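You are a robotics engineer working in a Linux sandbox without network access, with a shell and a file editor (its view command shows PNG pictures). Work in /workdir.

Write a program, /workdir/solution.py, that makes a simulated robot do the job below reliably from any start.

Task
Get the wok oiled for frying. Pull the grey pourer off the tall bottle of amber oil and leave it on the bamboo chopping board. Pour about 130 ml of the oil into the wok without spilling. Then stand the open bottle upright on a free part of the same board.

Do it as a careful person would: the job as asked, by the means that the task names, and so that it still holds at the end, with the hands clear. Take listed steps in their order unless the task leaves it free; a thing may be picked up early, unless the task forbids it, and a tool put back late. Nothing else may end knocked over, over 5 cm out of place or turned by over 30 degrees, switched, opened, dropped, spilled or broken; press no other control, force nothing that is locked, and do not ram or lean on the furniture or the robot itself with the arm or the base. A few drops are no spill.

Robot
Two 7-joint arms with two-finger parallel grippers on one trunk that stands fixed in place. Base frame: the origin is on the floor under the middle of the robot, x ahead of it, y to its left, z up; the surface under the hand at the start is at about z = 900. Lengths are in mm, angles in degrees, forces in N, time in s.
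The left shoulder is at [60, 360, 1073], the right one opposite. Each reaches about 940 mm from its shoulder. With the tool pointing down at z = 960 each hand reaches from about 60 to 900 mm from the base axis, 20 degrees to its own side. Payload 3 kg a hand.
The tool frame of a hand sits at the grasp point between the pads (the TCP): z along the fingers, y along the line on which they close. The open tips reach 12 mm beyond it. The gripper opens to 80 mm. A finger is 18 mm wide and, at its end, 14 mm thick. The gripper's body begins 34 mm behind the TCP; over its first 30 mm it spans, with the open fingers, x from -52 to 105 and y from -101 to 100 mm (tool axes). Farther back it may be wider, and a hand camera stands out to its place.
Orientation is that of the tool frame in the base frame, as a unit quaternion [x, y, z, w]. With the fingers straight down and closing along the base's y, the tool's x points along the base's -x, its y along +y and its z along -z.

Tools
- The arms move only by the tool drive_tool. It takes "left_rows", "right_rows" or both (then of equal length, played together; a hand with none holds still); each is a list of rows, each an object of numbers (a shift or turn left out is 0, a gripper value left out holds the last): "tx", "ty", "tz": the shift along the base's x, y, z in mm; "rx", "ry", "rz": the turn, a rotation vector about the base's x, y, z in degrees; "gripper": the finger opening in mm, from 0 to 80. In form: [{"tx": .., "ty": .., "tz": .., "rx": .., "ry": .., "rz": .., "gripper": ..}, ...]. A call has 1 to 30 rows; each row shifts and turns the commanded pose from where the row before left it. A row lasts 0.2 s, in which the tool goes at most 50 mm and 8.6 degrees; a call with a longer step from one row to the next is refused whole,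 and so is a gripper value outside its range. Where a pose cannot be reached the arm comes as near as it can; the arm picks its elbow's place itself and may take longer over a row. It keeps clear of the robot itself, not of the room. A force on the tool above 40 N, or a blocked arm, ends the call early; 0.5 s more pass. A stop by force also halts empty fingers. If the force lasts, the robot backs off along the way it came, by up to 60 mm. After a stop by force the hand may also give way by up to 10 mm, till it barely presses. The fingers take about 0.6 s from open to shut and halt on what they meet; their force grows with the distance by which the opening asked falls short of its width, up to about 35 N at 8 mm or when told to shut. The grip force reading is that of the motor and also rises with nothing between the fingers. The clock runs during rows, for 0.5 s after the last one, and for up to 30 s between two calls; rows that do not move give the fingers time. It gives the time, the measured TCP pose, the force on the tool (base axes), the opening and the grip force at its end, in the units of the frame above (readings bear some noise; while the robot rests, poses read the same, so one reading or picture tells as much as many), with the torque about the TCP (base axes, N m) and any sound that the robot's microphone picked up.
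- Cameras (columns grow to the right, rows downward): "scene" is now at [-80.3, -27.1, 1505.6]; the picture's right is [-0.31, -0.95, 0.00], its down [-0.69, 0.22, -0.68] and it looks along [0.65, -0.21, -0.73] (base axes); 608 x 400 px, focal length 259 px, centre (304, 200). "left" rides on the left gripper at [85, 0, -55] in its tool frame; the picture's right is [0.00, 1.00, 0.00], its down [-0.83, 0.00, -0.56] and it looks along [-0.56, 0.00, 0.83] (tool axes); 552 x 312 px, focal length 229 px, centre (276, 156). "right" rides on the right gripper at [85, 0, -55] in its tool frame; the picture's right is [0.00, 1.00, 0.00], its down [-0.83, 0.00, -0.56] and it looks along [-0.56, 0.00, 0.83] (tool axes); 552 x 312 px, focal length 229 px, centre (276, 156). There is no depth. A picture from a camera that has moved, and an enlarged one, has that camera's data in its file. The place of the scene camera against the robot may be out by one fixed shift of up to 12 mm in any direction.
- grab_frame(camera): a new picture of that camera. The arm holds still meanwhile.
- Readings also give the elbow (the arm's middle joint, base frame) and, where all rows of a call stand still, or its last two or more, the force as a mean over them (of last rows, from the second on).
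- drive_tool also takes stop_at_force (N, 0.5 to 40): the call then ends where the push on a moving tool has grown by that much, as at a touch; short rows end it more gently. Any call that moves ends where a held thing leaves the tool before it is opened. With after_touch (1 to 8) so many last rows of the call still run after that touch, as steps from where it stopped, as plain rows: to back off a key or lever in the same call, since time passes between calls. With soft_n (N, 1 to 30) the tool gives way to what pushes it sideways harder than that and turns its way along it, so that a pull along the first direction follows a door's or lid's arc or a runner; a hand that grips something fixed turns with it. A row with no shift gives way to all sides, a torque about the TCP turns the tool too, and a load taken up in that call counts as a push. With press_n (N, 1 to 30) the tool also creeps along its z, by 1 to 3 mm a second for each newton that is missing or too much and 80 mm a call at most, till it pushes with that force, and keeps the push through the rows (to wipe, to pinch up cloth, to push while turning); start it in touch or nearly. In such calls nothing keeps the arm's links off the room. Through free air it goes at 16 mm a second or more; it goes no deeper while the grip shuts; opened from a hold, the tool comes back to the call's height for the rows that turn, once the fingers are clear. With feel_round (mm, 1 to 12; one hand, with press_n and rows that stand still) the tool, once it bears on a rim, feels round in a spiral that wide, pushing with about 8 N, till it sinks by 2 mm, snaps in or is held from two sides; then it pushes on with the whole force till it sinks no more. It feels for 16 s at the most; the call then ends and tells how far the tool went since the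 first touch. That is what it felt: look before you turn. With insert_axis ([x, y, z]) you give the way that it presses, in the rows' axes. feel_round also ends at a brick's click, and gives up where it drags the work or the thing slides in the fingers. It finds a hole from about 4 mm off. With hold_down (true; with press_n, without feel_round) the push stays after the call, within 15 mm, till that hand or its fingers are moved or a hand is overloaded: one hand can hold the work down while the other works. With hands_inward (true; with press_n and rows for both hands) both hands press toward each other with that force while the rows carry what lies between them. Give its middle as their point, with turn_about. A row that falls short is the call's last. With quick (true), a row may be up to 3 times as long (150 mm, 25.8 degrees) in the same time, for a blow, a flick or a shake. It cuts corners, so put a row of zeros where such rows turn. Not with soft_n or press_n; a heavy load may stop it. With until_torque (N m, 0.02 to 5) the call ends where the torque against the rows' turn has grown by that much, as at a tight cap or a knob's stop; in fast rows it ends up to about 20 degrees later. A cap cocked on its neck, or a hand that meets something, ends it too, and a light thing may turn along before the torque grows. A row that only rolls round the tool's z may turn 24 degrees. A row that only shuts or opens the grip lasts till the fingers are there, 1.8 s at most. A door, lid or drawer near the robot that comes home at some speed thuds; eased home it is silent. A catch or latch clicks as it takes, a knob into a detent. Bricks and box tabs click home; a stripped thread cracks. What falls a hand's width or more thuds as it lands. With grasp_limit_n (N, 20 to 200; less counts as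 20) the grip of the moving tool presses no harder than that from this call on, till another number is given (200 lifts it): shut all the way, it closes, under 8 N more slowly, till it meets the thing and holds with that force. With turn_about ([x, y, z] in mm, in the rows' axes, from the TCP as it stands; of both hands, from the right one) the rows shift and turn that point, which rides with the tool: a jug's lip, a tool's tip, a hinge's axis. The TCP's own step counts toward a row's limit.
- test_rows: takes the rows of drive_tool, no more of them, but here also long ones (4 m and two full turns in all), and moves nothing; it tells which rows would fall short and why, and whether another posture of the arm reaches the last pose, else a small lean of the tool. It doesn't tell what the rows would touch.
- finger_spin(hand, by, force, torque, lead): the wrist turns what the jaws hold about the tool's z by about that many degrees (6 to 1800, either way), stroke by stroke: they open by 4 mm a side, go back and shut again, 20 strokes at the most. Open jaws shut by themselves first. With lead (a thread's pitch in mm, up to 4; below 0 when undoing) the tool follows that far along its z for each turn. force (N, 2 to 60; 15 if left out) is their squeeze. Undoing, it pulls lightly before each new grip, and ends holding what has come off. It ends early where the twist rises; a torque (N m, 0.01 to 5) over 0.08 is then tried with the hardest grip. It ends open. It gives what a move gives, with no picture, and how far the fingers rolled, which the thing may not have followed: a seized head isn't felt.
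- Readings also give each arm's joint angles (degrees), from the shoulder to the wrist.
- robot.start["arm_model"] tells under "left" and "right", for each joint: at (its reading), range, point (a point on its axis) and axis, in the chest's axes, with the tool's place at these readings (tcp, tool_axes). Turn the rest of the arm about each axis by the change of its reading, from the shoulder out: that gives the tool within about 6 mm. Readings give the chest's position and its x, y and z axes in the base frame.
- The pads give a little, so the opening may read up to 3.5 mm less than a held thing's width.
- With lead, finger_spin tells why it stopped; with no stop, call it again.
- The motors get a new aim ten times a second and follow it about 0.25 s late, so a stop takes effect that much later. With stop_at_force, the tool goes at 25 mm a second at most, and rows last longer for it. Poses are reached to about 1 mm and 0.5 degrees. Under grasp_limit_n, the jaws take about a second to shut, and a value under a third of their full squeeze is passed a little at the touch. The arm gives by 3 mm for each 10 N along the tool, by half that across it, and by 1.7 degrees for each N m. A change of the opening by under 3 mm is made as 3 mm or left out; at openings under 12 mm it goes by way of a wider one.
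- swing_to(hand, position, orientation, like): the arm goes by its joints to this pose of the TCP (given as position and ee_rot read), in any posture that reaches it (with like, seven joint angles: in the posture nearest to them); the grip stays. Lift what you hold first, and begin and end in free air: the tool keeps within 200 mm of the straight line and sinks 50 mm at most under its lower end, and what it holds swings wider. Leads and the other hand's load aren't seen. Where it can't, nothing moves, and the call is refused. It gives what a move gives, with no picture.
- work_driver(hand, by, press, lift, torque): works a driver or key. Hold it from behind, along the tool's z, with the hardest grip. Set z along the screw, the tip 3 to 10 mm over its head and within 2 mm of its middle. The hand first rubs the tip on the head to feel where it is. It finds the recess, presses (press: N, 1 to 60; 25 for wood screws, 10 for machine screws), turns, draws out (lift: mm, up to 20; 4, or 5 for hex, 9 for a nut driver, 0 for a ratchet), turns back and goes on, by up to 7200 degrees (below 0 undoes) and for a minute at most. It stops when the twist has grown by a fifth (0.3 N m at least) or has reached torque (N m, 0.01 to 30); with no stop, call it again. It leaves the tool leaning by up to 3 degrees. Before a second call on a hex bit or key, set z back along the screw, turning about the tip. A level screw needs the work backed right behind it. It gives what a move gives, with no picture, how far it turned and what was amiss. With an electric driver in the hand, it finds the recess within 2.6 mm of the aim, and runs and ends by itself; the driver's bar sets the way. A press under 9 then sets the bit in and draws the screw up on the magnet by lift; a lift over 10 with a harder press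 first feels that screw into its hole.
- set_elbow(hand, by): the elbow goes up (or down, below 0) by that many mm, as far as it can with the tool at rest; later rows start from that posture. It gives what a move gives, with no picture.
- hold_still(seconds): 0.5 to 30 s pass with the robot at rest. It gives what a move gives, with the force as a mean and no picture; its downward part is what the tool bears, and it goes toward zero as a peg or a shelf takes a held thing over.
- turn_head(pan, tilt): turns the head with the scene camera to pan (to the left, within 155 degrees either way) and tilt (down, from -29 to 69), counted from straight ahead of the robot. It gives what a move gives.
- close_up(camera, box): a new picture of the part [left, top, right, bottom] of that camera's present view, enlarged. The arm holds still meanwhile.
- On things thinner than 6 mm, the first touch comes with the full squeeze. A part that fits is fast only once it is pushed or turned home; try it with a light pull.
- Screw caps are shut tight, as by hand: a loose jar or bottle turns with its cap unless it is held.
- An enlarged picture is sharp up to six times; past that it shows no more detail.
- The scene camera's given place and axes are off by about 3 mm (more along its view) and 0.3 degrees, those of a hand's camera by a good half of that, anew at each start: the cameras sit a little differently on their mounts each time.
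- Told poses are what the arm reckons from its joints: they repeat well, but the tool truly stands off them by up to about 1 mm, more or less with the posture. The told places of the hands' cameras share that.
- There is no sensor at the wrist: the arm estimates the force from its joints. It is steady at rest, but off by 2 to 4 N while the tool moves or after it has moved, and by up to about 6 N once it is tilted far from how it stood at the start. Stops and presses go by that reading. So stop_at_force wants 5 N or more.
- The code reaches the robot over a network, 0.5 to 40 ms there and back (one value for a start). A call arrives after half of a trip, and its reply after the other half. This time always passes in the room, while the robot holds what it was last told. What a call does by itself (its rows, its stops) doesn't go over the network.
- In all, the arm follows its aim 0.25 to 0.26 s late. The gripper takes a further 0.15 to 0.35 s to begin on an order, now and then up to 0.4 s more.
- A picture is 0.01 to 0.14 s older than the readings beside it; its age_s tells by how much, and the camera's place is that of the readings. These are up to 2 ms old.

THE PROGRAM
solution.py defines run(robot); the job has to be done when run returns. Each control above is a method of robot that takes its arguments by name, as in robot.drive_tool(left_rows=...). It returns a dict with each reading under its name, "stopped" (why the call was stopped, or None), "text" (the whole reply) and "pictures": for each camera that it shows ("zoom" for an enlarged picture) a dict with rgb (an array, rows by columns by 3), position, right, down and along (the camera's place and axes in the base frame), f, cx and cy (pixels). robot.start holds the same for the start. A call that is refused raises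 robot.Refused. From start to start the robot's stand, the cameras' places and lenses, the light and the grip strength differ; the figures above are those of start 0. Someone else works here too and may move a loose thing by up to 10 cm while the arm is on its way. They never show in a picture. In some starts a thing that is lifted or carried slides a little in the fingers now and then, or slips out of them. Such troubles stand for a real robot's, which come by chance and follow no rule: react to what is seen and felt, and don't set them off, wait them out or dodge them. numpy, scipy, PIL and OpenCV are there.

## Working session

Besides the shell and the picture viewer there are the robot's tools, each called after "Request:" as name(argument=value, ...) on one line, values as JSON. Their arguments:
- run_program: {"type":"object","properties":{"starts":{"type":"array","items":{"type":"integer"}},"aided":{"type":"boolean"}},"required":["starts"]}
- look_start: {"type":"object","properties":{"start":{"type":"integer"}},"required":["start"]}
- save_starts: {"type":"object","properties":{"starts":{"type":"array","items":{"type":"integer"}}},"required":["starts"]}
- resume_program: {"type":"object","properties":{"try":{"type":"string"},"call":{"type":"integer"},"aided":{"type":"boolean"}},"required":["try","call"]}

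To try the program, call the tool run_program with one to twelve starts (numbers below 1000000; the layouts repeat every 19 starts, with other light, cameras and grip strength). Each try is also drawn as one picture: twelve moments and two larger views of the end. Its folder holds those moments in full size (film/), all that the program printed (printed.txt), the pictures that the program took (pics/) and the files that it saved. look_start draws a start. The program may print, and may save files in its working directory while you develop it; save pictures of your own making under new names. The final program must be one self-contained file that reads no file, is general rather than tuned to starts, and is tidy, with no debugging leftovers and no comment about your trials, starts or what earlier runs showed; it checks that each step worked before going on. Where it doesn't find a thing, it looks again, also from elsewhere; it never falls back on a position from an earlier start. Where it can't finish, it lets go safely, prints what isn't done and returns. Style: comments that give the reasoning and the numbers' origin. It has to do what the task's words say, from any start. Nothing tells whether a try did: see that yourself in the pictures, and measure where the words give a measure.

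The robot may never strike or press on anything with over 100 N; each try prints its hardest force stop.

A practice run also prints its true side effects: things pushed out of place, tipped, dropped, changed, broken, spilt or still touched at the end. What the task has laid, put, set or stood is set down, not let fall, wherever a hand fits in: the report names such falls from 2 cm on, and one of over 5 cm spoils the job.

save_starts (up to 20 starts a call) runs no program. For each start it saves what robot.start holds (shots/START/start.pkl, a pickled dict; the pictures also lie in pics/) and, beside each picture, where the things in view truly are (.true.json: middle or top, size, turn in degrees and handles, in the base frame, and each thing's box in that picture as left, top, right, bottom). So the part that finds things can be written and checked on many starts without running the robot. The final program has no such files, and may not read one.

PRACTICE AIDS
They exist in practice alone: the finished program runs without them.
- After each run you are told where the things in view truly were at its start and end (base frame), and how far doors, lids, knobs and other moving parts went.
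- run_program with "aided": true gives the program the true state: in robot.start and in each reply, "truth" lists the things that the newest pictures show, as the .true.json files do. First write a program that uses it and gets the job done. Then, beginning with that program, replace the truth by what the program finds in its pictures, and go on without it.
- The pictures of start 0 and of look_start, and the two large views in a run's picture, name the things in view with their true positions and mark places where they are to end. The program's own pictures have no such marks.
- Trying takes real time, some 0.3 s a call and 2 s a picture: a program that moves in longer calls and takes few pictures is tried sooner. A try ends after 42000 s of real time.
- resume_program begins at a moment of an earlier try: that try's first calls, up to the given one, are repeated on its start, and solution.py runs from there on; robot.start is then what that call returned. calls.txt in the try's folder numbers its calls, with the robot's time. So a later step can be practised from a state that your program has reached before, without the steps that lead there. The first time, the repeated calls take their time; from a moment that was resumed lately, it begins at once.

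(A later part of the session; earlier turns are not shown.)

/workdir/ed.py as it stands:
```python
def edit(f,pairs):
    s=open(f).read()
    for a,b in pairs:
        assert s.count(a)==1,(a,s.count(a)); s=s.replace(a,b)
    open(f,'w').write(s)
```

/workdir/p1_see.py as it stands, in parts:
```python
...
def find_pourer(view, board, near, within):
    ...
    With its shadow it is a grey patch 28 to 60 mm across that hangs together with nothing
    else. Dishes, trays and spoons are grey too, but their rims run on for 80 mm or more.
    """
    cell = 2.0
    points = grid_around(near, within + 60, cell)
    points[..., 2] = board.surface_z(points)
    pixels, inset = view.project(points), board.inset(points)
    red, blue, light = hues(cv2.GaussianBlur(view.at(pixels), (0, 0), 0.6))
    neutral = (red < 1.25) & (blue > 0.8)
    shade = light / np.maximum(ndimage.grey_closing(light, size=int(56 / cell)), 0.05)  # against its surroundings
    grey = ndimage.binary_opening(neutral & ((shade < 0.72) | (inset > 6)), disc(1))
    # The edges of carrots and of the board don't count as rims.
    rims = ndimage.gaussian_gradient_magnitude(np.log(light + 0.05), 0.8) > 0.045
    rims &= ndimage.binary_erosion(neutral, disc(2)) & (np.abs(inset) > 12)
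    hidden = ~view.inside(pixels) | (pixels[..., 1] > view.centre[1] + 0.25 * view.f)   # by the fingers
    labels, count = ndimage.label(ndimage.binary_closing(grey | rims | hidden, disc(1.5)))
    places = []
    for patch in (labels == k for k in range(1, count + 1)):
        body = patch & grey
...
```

```bash
cd /workdir && cat mk.sh dev.py quiet.py drop.py dropq.py t_pou3.py t_pou.py ed.py; ls runs; ls runs/022_start26 runs/022_start26/pics
```

```text
#!/bin/bash
cd /workdir
if [ "$1" = final ]; then cat p1_see.py p2_move.py p3_job.py > solution.py; else cat p1_see.py p2_move.py p3_job.py dev.py > solution.py; fi
python3 -c "import solution"


# ======== DEV LOGGING (not in the final program)
_run = run
np.set_printoptions(precision=1, suppress=True, linewidth=200)
def run(robot):
    import sys, traceback
    T = {}; clock = [0.0]; last = ['']
    def note(r):
        if 'time_s' in r: clock[0] = r['time_s']
        for t in r.get('truth', []) or []:
            o = T.get(t['name'])
            if o and t['name'] not in ('oil bottle', 'oil pourer', 'pourer lid') and sum(u['name'] == t['name'] for u in r['truth']) == 1 and not any(w in t['name'] for w in ('carrot', 'slice', 'garlic', 'bean', 'piece')) and np.linalg.norm(np.subtract(o['centre'], t['centre'])) > 4:
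                print('  MOVED', t['name'], o['centre'], t['centre'])
            T[t['name']] = t
    note(robot.start)
    class Proxy:
        start = robot.start; Refused = robot.Refused
        def __getattr__(self, n):
            f = getattr(robot, n)
            def g(**k):
                r = f(**k); note(r)
                if n == 'hold_still' and last[0] != n and k['seconds'] > 1: print('  TILT', round(np.degrees(np.arccos(Rotation.from_quat(r['right_ee_rot']).apply([np.cos(np.radians(5)), 0, -np.sin(np.radians(5))])[2])), 2))
                last[0] = n
                if r.get('stopped') and 'as much as was asked' not in r['stopped']: print('  STOP', clock[0], r['stopped'][:150])
                for l in r['text'].split('\n'):
                    if 'heard' in l: print('  ', clock[0], l)
                return r
            return g
    def brief(x):
        if isinstance(x, Hand): return x.name
        if isinstance(x, Board): return f'board{x.middle}'
        if isinstance(x, (View, Job)): return ''
        if isinstance(x, float): return f'{x:.1f}'
        if isinstance(x, list): return '[..]'
        return str(x)
    def wrap(owner, n, extra=None):
        f = owner[n] if isinstance(owner, dict) else getattr(owner, n)
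        def g(*a, **k):
            r = f(*a, **k)
            print(f'{clock[0]:.0f}', n, *[brief(x) for x in a], '->', brief(r), extra(a, r) if extra else '')
            return r
        if isinstance(owner, dict): owner[n] = g
        else: setattr(owner, n, g)
    def tb(a, r):
        t = T.get('oil bottle'); return '' if t is None else f"T{t['centre']} {t['tilt']} {t['yaw']}"
    def tp(a, r):
        t = T.get('oil pourer'); return '' if t is None else f"T{t['centre']} {t['tilt']} {t['yaw']}"
    def lv(a, r):
        h, s = LEVELS, a[0][-1]; b = np.argmax(s); k = np.argmax(s * (np.abs(h - h[b]) > 5))
        return f'best {h[b]} {s[b]:.3f} rival {h[k]} {s[k]:.3f}'
    G = globals()
    if not G.get('_wrapped'):
        G['_wrapped'] = True
        for n, e in (('agreed_level', lv), ('find_wok_past_bottle', None), ('find_wok', None), ('find_board', None), ('free_counter', None), ('tilt_to_keep', None), ('find_pourer', tp)): wrap(G, n, e)
        wrap(Job, 'locate_bottle', tb)
        wrap(Hand, 'touch_down', lambda a, r: f'{a[0].position} {a[0].opening}')
        wrap(Hand, 'grip', lambda a, r: f'{a[0].position} {a[0].opening}')
        wrap(Job, 'after_slip'); wrap(Job, 'pourer_is_on_board'); wrap(Job, 'lay_pourer')
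    try: _run(Proxy())
    except Exception: traceback.print_exc(file=sys.stdout)
    print('end', clock[0])
import builtins
def print(*a, **k):
    if any(w in str(a[:2]) for w in ('TILT','STOP','Stopped','About','MOVED','after_slip','pourer','let go','heard')) or ('agreed' in str(a[:2]) and a[4] != 'None'): builtins.print(*a, **k)

def run(robot):
    job = Job(robot); L = job.left
    job.station = job.foot = at_height(job.right.position, 900); job.wok = np.array([510., -338, WOK_RIM_Z]); job.todo.remove("pull the pourer off")
    p0 = L.position
    P = grid((300, 1150), (-300, 900), BOARD_Z, 3.0); job.board = Board(P, ((abs(P[..., 0] - 730) < 170) & (abs(P[..., 1] - 310) < 230)).astype(np.uint8), np.array([[560., 80], [900, 80], [900, 540], [560, 540]]))
    for k, p in enumerate(DROPS):
        if k:
            job.pick_up_pourer(0); job.todo.append("leave the pourer on the board")
        L.go(at_height(L.position, 1200)); L.go(np.array(p, float), down_hand()); L.grip(56)
        print('DROPPED', p)
        job.shelve_pourer()
DROPS = [(487, 190, 1180), (555, 330, 1020), (690, 330, 1100)]
import builtins
def print(*a, **k):
    if not any(w in str(a[:2]) for w in ('find_board','find_wok','heard','grip')) or (a[1:2] == ('grip',) and a[3] == '0'): builtins.print(*[str(x) for x in a if 'board[' not in str(x)], **k)
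import sys,glob,numpy as np
from PIL import Image
import t_pou as T, cv2
run=sys.argv[1]; b=T.board_of(run); at=np.array([float(x) for x in sys.argv[2].split(',')]); show=[]
for f in sorted(glob.glob(run+'/pics/*left.png'))[int(sys.argv[3]):int(sys.argv[4])]:
    v=T.S.View(T.load(f)); T.S.DBG.clear(); r=T.S.find_pourer(v,b,at,20); D=T.S.DBG
    im=np.clip(D['rgb']*170,0,255).astype(np.uint8); m=im.copy()//2; m[D['rims']]=(0,0,255); m[D['grey']]=(255,0,0); m[D['hidden']]=(0,80,0)
    show.append(cv2.resize(np.vstack([im[::-1,::-1],m[::-1,::-1]]),None,fx=3,fy=3))
    l=D['labels']; c=l.shape[0]//2; ids=l[c-5:c+5,c-5:c+5]; k=ids.max(); p=l==k; body=p&D['grey']
    print(f[-12:],np.round(v.position),r, k and (body.sum()*4, np.round(cv2.minAreaRect(D['points'][p][:,:2].astype(np.float32))[1]), round(float(np.percentile(D['light'][body],30)),2) if body.any() else None))
Image.fromarray(np.hstack(show)).save('pics/a.png')
import json,glob,sys,time,numpy as np,cv2
from PIL import Image
src=open('p1_see.py').read().replace("    places = []\n","    places = []; DBG.update(locals()); DBG['rgb']=view.at(pixels)\n").replace("                places.append(","                DBG.setdefault('ok',[]).append((middle.round().tolist(), int(body.sum()*4), np.round(sides).tolist(), round(max(whole))))\n                places.append(")
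S=type('M',(),{})(); S.__dict__['DBG']={}; exec(src,S.__dict__)
def load(f):
    d=json.load(open(f[:-4]+'.json')); d['rgb']=np.array(Image.open(f).convert('RGB')); return d
def board_of(run):
    for f in sorted(glob.glob(run+'/pics/*_left.png'))[::-1]:
        v=S.View(load(f))
        if abs(v.position[2]-1265)<10 and v.position[1]>500:
            b=S.find_board(v)
            if b is not None: return b
def test(f,b,show=None):
    v=S.View(load(f)); near=v.position+[0,-120,0]; near[2]=900; S.DBG.clear(); t=time.time()
    r=S.find_pourer(v,b,near,300)
    print(f[5:],np.round(v.position),S.DBG.get('ok'),round(time.time()-t,1))
    if show is not None:
        D=S.DBG; im=np.clip(D['rgb']*170,0,255).astype(np.uint8); m=im.copy()//2; m[D['rims']]=(0,0,255); m[D['grey']]=(255,0,0); m[D['hidden']]=(0,80,0)
        show.append(np.hstack([im[::-1,::-1],m[::-1,::-1]]))
if __name__=='__main__':
    b=board_of('runs/014_start26'); show=[]
    for f in sorted(glob.glob('runs/014_start26/pics/*left.png')+glob.glob('runs/01[789]_start26/pics/*left.png')+glob.glob('runs/02*_start26/pics/*left.png')): test(f,b,show if f[-12:-9] in ('079','084','067','102') else None)
    Image.fromarray(np.vstack([np.hstack(show[:2]),np.hstack(show[2:4])])).save('pics/a.png')
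    for run in sorted(glob.glob('runs/013*')+glob.glob('runs/012*')):
        if not glob.glob(run+'/pics/1[2-9]*left.png'): continue
        test(sorted(glob.glob(run+'/pics/*left.png'))[-1],board_of(run))
def edit(f,pairs):
    s=open(f).read()
    for a,b in pairs:
        assert s.count(a)==1,(a,s.count(a)); s=s.replace(a,b)
    open(f,'w').write(s)
002_start0
003_start0
004_start0
005_start0
006_start0
007_start1
007_start2
007_start3
007_start4
007_start5
007_start6
008_start0
008_start1
009_start0
009_start2
009_start3
009_start4
009_start7
009_start8
010_start0
011_start3
011_start7
011_start8
011_start9
012_start10
012_start11
012_start12
012_start13
012_start9
013_start20
013_start21
013_start22
013_start23
013_start24
013_start25
013_start26
013_start27
013_start28
013_start29
013_start30
013_start31
014_start26
015_start25
016_start26
017_start26
018_start26
019_start26
020_start26
021_start26
022_start26
runs/022_start26:
calls.txt
film
film.png
pics
printed.txt
solution.py

runs/022_start26/pics:
067_left.json
067_left.png
071_right.json
071_right.png
075_left.json
075_left.png
079_left.json
079_left.png
083_left.json
083_left.png
087_left.json
087_left.png
091_left.json
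091_left.png
094_left.json
094_left.png
098_left.json
098_left.png
102_left.json
102_left.png
```

```bash
cd /workdir && cat runs/022_start26/printed.txt | head -40; python3 t_pou3.py runs/022_start26 486,193,900 1 9
```

```text
   69.2 heard: thud
DROPPED (487, 190, 1180)
69 lay_pourer  [615. 456. 918.] [..] -> False 
82 find_pourer  [487.1 190.  918. ] 250 -> [489.7 189.2 900. ] T[486.0, 193.0, 913.0] 0 -90.0
86 find_pourer  [489.7 189.2 900. ] 60 -> None T[486.0, 193.0, 913.0] 0 -90.0
89 find_pourer  [487.1 190.  918. ] 250 -> [486.1 201.4 900. ] T[486.0, 193.0, 913.0] 0 -90.0
93 find_pourer  [486.1 201.4 900. ] 60 -> None T[486.0, 193.0, 913.0] 0 -90.0
96 find_pourer  [487.1 190.  918. ] 250 -> None T[486.0, 193.0, 913.0] 0 -90.0
98 find_pourer  [487.1 190.  918. ] 250 -> None T[486.0, 193.0, 913.0] 0 -90.0
101 find_pourer  [487.1 190.  918. ] 250 -> [489.1 188.2 900. ] T[486.0, 193.0, 913.0] 0 -90.0
105 find_pourer  [489.1 188.2 900. ] 60 -> None T[486.0, 193.0, 913.0] 0 -90.0
Traceback (most recent call last):
  File "solution.py", line 1124, in run
    try: _run(Proxy())
         ~~~~^^^^^^^^^
  File "solution.py", line 1063, in run
    job.shelve_pourer()
    ~~~~~~~~~~~~~~~~~^^
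  File "solution.py", line 939, in shelve_pourer
    self.recover_pourer(attempt - 1)
    ~~~~~~~~~~~~~~~~~~~^^^^^^^^^^^^^
  File "solution.py", line 923, in recover_pourer
    self.pick_up_pourer(attempt)
    ~~~~~~~~~~~~~~~~~~~^^^^^^^^^
  File "solution.py", line 900, in pick_up_pourer
    view = self.seek_pourer()
  File "solution.py", line 896, in seek_pourer
    raise Stuck("I can't find the fallen pourer")
<run_path>.Stuck: I can't find the fallen pourer
end 104.8
075_left.png [ 487.  335. 1265.] [486.99753289 199.42434211 900.        ] (np.int64(324), array([35., 54.]), 0.65)
079_left.png [ 490.  274. 1085.] None (np.int64(572), array([76., 60.]), 0.59)
083_left.png [ 488.  496. 1265.] [487.02465753 200.45890411 900.        ] (np.int64(524), array([34., 34.]), 0.51)
087_left.png [ 487.  287. 1086.] None (np.int64(612), array([90., 64.]), 0.59)
091_left.png [ 579.  214. 1266.] None (np.int64(332), array([ 96., 154.]), 0.53)
094_left.png [ 427.  216. 1264.] None (np.int64(292), array([ 98., 154.]), 0.53)
098_left.png [ 608.  396. 1266.] [491.12042837 198.67700014 900.        ] (np.int64(552), array([56., 34.]), 0.51)
102_left.png [ 489.  273. 1085.] None (np.int64(568), array([62., 73.]), 0.55)
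```

View /workdir/pics/a.png

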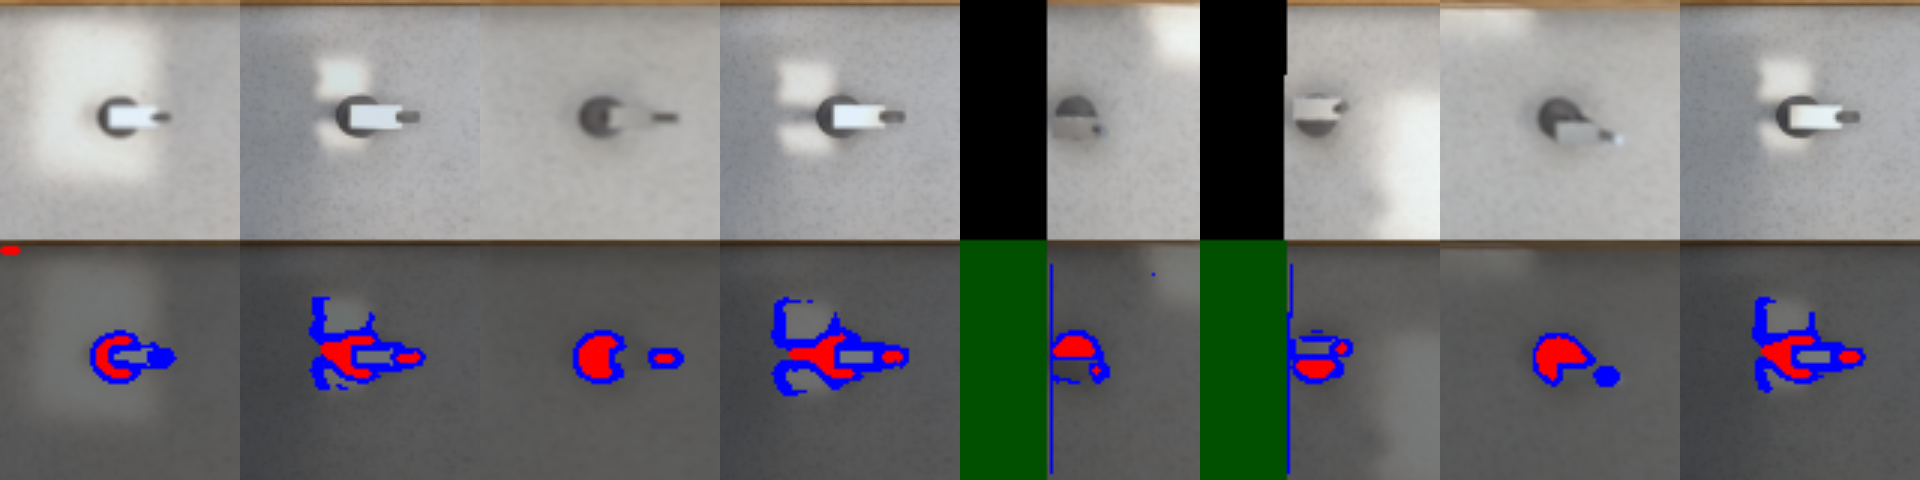

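```bash
cd /workdir && cat sheet.py; ls runs/013_start26/pics | head -60; python3 sheet.py 2 1.6 runs/022_start26/pics/067_left.png runs/022_start26/pics/075_left.png runs/022_start26/pics/079_left.png runs/022_start26/pics/091_left.png
```

```text
import sys,glob,cv2,numpy as np
def sheet(files,cols=3,out='pics/a.png',scale=1):
    ims=[cv2.imread(f) for f in files]
    ims=[cv2.resize(i,None,fx=scale,fy=scale,interpolation=cv2.INTER_AREA) for i in ims]
    H=max(i.shape[0] for i in ims); W=max(i.shape[1] for i in ims)
    o=[]
    for f,i in zip(files,ims):
        i=np.pad(i,((0,H-i.shape[0]),(0,W-i.shape[1]),(0,0))); cv2.putText(i,'/'.join(f.split('/')[-3::2])[:-4],(3,12),0,.45,(0,255,255),1); o.append(i)
    while len(o)%cols: o.append(np.zeros_like(o[0]))
    cv2.imwrite(out,np.vstack([np.hstack(o[k:k+cols]) for k in range(0,len(o),cols)]))
if __name__=='__main__':
    sheet(sys.argv[3:],int(sys.argv[1]),scale=float(sys.argv[2]))
000_left.json
000_left.png
000_right.json
000_right.png
000_scene.json
000_scene.png
007_scene.json
007_scene.png
011_left.json
011_left.png
013_left.json
013_left.png
015_left.json
015_left.png
033_right.json
033_right.png
036_right.json
036_right.png
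038_left.json
038_left.png
039_zoom.json
039_zoom.png
041_left.json
041_left.png
042_zoom.json
042_zoom.png
046_right.json
046_right.png
049_right.json
049_right.png
```

View /workdir/pics/a.png

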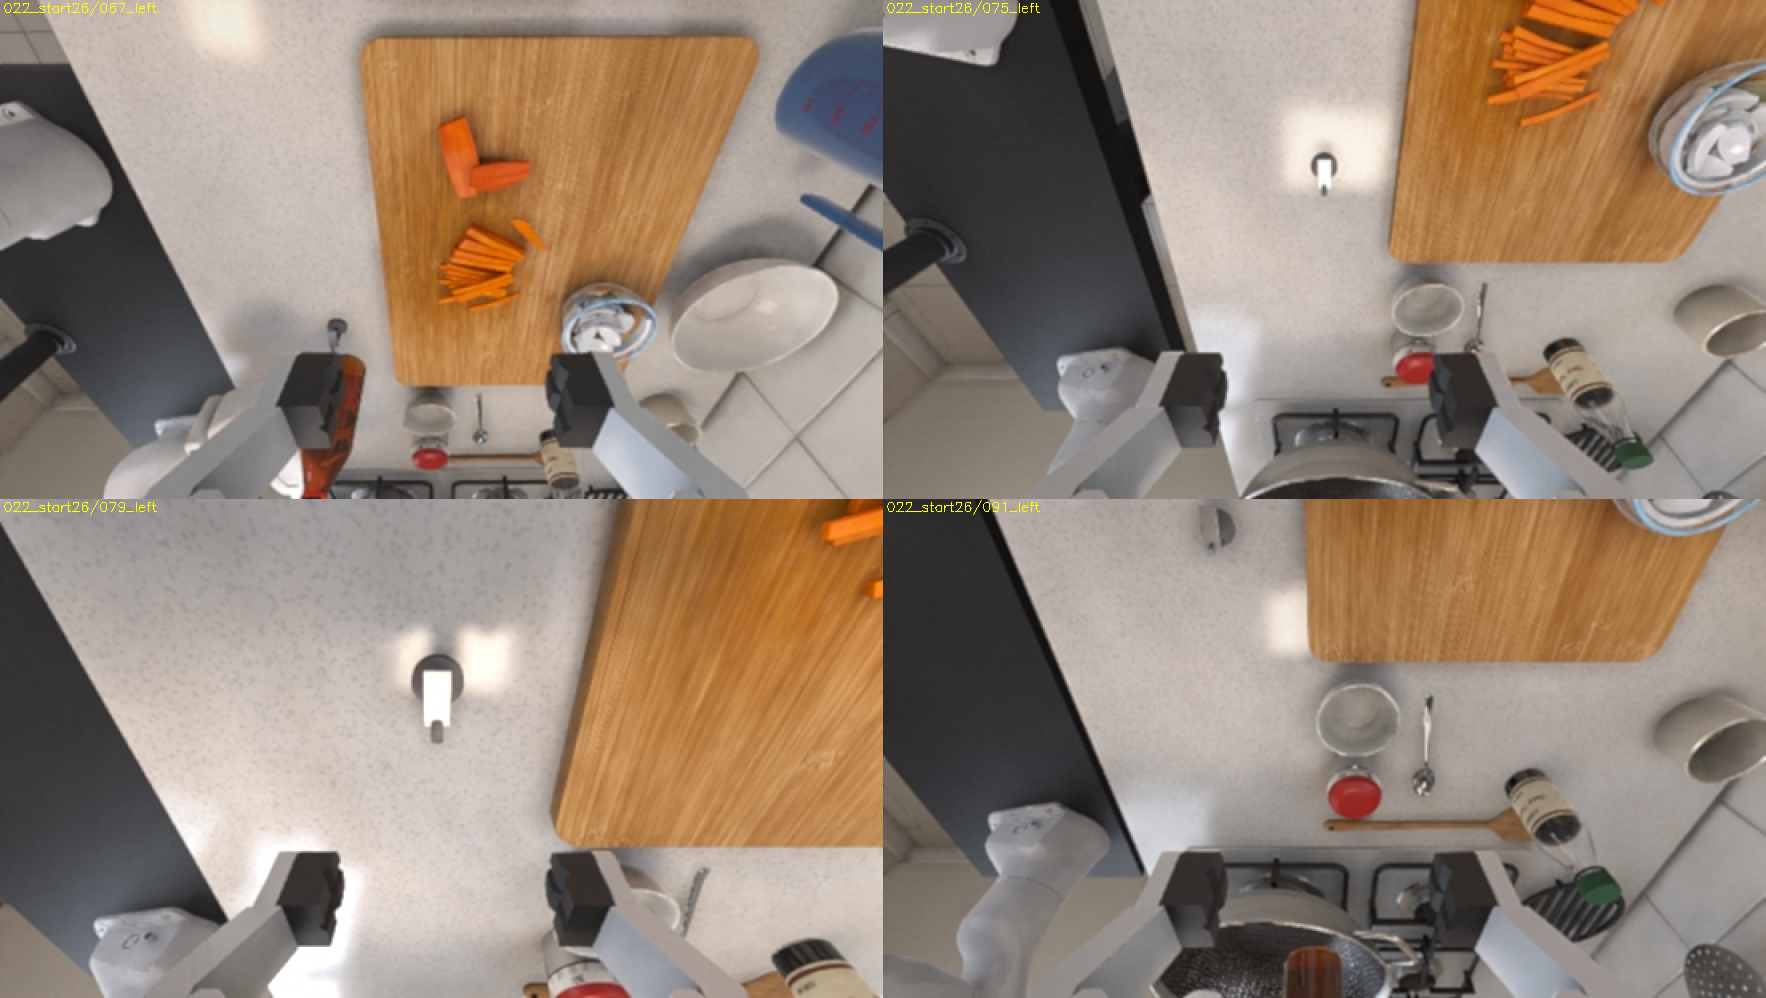

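View /workdir/runs/013_start26/pics/007_scene.png

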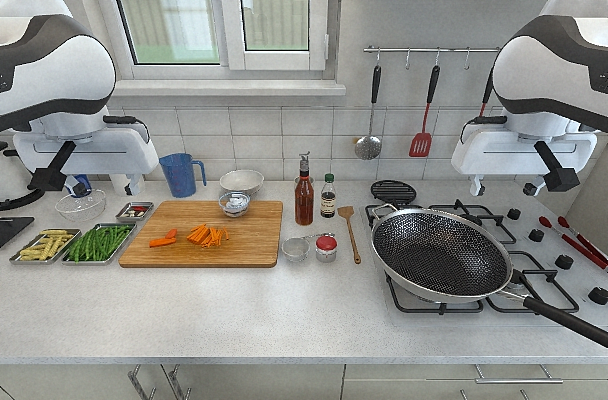

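```bash
cd /workdir && python3 - <<'E'
from ed import edit
edit('p1_see.py',[("""    neutral = (red < 1.25) & (blue > 0.8)
""","""    neutral = (red < 1.25) & (blue > 0.8)
    light = np.minimum(light, 1.0)      # patches of sun are levelled out
""")])
E
python3 t_pou3.py runs/022_start26 486,193,900 1 9; cp pics/a.png pics/b.png; python3 t_pou.py
```

```text
075_left.png [ 487.  335. 1265.] None (np.int64(80), array([28., 30.]), 0.5)
079_left.png [ 490.  274. 1085.] [485.05250268 201.14274168 900.        ] (np.int64(264), array([50., 50.]), 0.47)
083_left.png [ 488.  496. 1265.] [487.02465753 200.45890411 900.        ] (np.int64(512), array([34., 34.]), 0.51)
087_left.png [ 487.  287. 1086.] None (np.int64(288), array([49., 36.]), 0.47)
091_left.png [ 579.  214. 1266.] None (np.int64(332), array([ 96., 154.]), 0.53)
094_left.png [ 427.  216. 1264.] None (np.int64(240), array([ 98., 154.]), 0.52)
098_left.png [ 608.  396. 1266.] [488.9975985  197.98854494 900.        ] (np.int64(500), array([54., 34.]), 0.5)
102_left.png [ 489.  273. 1085.] [487.09713977 200.6864544  900.        ] (np.int64(328), array([50., 48.]), 0.47)
014_start26/pics/062_left.png [ 625.  557. 1264.] [([717.0, 496.0, 927.0], 896, [42.0, 29.0], 42), ([954.0, 298.0, 909.0], 608, [48.0, 22.0], 54)] 0.1
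014_start26/pics/067_left.png [ 625.  616. 1264.] [([712.0, 498.0, 927.0], 980, [40.0, 32.0], 40), ([961.0, 297.0, 909.0], 504, [35.0, 18.0], 35)] 0.1
014_start26/pics/069_left.png [ 575.  710. 1233.] [([715.0, 498.0, 927.0], 1076, [40.0, 33.0], 40)] 0.0
017_start26/pics/063_left.png [ 630.  566. 1266.] [([957.0, 299.0, 909.0], 848, [58.0, 24.0], 57)] 0.1
017_start26/pics/076_left.png [ 634.  601. 1266.] None 0.1
017_start26/pics/079_left.png [ 487.  336. 1265.] [([427.0, 44.0, 909.0], 940, [36.0, 32.0], 45)] 0.1
017_start26/pics/084_left.png [ 608.  149. 1087.] [([425.0, 47.0, 909.0], 1404, [49.0, 33.0], 58)] 0.0
017_start26/pics/102_left.png [ 715.  578. 1104.] None 0.1
017_start26/pics/106_left.png [ 633.  563. 1266.] None 0.1
017_start26/pics/110_left.png [ 714.  639. 1265.] None 0.0
017_start26/pics/114_left.png [ 717.  501. 1104.] None 0.1
017_start26/pics/131_left.png [ 620.  519. 1103.] None 0.0
017_start26/pics/135_left.png [ 632.  566. 1266.] None 0.1
017_start26/pics/138_left.png [ 603.  572. 1265.] None 0.0
017_start26/pics/143_left.png [ 606.  515. 1104.] None 0.0
017_start26/pics/159_left.png [ 628.  436. 1104.] None 0.0
017_start26/pics/163_left.png [ 632.  566. 1265.] [([957.0, 301.0, 909.0], 1100, [58.0, 27.0], 57)] 0.0
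017_start26/pics/166_left.png [ 608.  490. 1265.] None 0.0
017_start26/pics/171_left.png [ 612.  433. 1104.] None 0.0
018_start26/pics/063_left.png [ 630.  565. 1265.] None 0.0
018_start26/pics/076_left.png [ 633.  597. 1265.] [([965.0, 306.0, 909.0], 644, [26.0, 32.0], 33)] 0.1
018_start26/pics/079_left.png [ 487.  336. 1266.] None 0.0
018_start26/pics/083_left.png [ 488.  496. 1265.] [([488.0, 200.0, 909.0], 520, [24.0, 27.0], 34)] 0.0
018_start26/pics/086_left.png [ 578.  216. 1266.] [([824.0, -78.0, 909.0], 1284, [51.0, 33.0], 59)] 0.1
018_start26/pics/090_left.png [ 427.  217. 1264.] [([701.0, -74.0, 909.0], 648, [40.0, 26.0], 57)] 0.1
018_start26/pics/093_left.png [ 607.  397. 1266.] [([492.0, 196.0, 909.0], 528, [22.0, 30.0], 56), ([622.0, 51.0, 909.0], 1168, [38.0, 50.0], 69)] 0.1
020_start26/pics/073_left.png [ 630.  566. 1266.] [([541.0, 225.0, 909.0], 1080, [33.0, 44.0], 64)] 0.1
020_start26/pics/076_left.png [ 486.  335. 1266.] [([544.0, 228.0, 909.0], 600, [27.0, 27.0], 41)] 0.0
020_start26/pics/080_left.png [ 488.  496. 1264.] [([540.0, 226.0, 909.0], 828, [28.0, 38.0], 59)] 0.0
020_start26/pics/083_left.png [ 577.  216. 1266.] [([824.0, -76.0, 909.0], 1280, [51.0, 33.0], 59)] 0.0
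020_start26/pics/087_left.png [ 427.  216. 1265.] [([700.0, -72.0, 909.0], 688, [26.0, 49.0], 62)] 0.0
020_start26/pics/090_left.png [ 606.  396. 1266.] [([541.0, 226.0, 909.0], 784, [36.0, 26.0], 48), ([619.0, 49.0, 909.0], 1100, [42.0, 40.0], 63)] 0.1
020_start26/pics/095_left.png [ 542.  317. 1085.] [([539.0, 228.0, 909.0], 1048, [32.0, 43.0], 71)] 0.1
021_start26/pics/073_left.png [ 631.  565. 1266.] [([523.0, 258.0, 909.0], 1188, [35.0, 41.0], 51)] 0.0
021_start26/pics/076_left.png [ 487.  334. 1266.] [([523.0, 261.0, 909.0], 828, [29.0, 35.0], 48)] 0.1
021_start26/pics/081_left.png [ 523.  346. 1086.] [([524.0, 257.0, 909.0], 1080, [32.0, 43.0], 54)] 0.0
021_start26/pics/091_left.png [ 633.  564. 1266.] [([521.0, 258.0, 909.0], 1196, [35.0, 40.0], 49)] 0.0
021_start26/pics/094_left.png [ 523.  406. 1266.] [([523.0, 261.0, 909.0], 732, [27.0, 35.0], 44)] 0.0
021_start26/pics/099_left.png [ 525.  345. 1086.] [([523.0, 257.0, 909.0], 1068, [33.0, 42.0], 55)] 0.0
021_start26/pics/109_left.png [ 633.  565. 1266.] [([521.0, 258.0, 909.0], 1200, [35.0, 40.0], 52)] 0.0
021_start26/pics/112_left.png [ 524.  408. 1264.] [([523.0, 260.0, 909.0], 812, [27.0, 35.0], 44), ([615.0, 51.0, 909.0], 1096, [32.0, 38.0], 58)] 0.0
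021_start26/pics/117_left.png [ 525.  344. 1085.] [([523.0, 258.0, 909.0], 1084, [32.0, 42.0], 53)] 0.0
021_start26/pics/126_left.png [ 633.  565. 1265.] [([521.0, 257.0, 909.0], 1192, [35.0, 40.0], 52)] 0.0
021_start26/pics/129_left.png [ 522.  405. 1265.] [([522.0, 260.0, 909.0], 724, [28.0, 34.0], 44)] 0.0
021_start26/pics/134_left.png [ 526.  346. 1085.] [([524.0, 258.0, 909.0], 1092, [34.0, 43.0], 54)] 0.0
022_start26/pics/067_left.png [ 631.  565. 1267.] [([958.0, 296.0, 909.0], 692, [59.0, 19.0], 64)] 0.0
022_start26/pics/075_left.png [ 487.  335. 1265.] None 0.0
022_start26/pics/079_left.png [ 490.  274. 1085.] [([485.0, 203.0, 909.0], 276, [27.0, 20.0], 50)] 0.1
022_start26/pics/083_left.png [ 488.  496. 1265.] [([487.0, 201.0, 909.0], 524, [24.0, 26.0], 34)] 0.1
022_start26/pics/087_left.png [ 487.  287. 1086.] [([487.0, 202.0, 909.0], 320, [28.0, 23.0], 52)] 0.1
022_start26/pics/091_left.png [ 579.  214. 1266.] [([824.0, -76.0, 909.0], 1224, [52.0, 31.0], 61)] 0.0
022_start26/pics/094_left.png [ 427.  216. 1264.] None 0.1
022_start26/pics/098_left.png [ 608.  396. 1266.] [([491.0, 198.0, 909.0], 492, [22.0, 30.0], 38)] 0.0
022_start26/pics/102_left.png [ 489.  273. 1085.] None 0.0
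012_start10/pics/131_left.png [ 686.  615. 1266.] [([814.0, 523.0, 927.0], 952, [40.0, 30.0], 40)] 0.0
012_start11/pics/130_left.png [ 631.  564. 1266.] [([750.0, 479.0, 927.0], 944, [40.0, 30.0], 40)] 0.0
012_start12/pics/148_left.png [ 629.  654. 1265.] [([753.0, 530.0, 927.0], 924, [28.0, 41.0], 41), ([955.0, 352.0, 909.0], 1244, [59.0, 29.0], 63)] 0.1
012_start13/pics/131_left.png [ 679.  663. 1266.] [([787.0, 628.0, 909.0], 300, [33.0, 19.0], 42), ([809.0, 534.0, 927.0], 1040, [30.0, 47.0], 47), ([1011.0, 360.0, 909.0], 708, [43.0, 22.0], 43)] 0.1
012_start9/pics/132_left.png [ 633.  619. 1265.] [([753.0, 529.0, 927.0], 988, [40.0, 30.0], 40)] 0.1
013_start23/pics/145_left.png [ 681.  517. 1265.] [([802.0, 427.0, 927.0], 1044, [39.0, 34.0], 39)] 0.0
```

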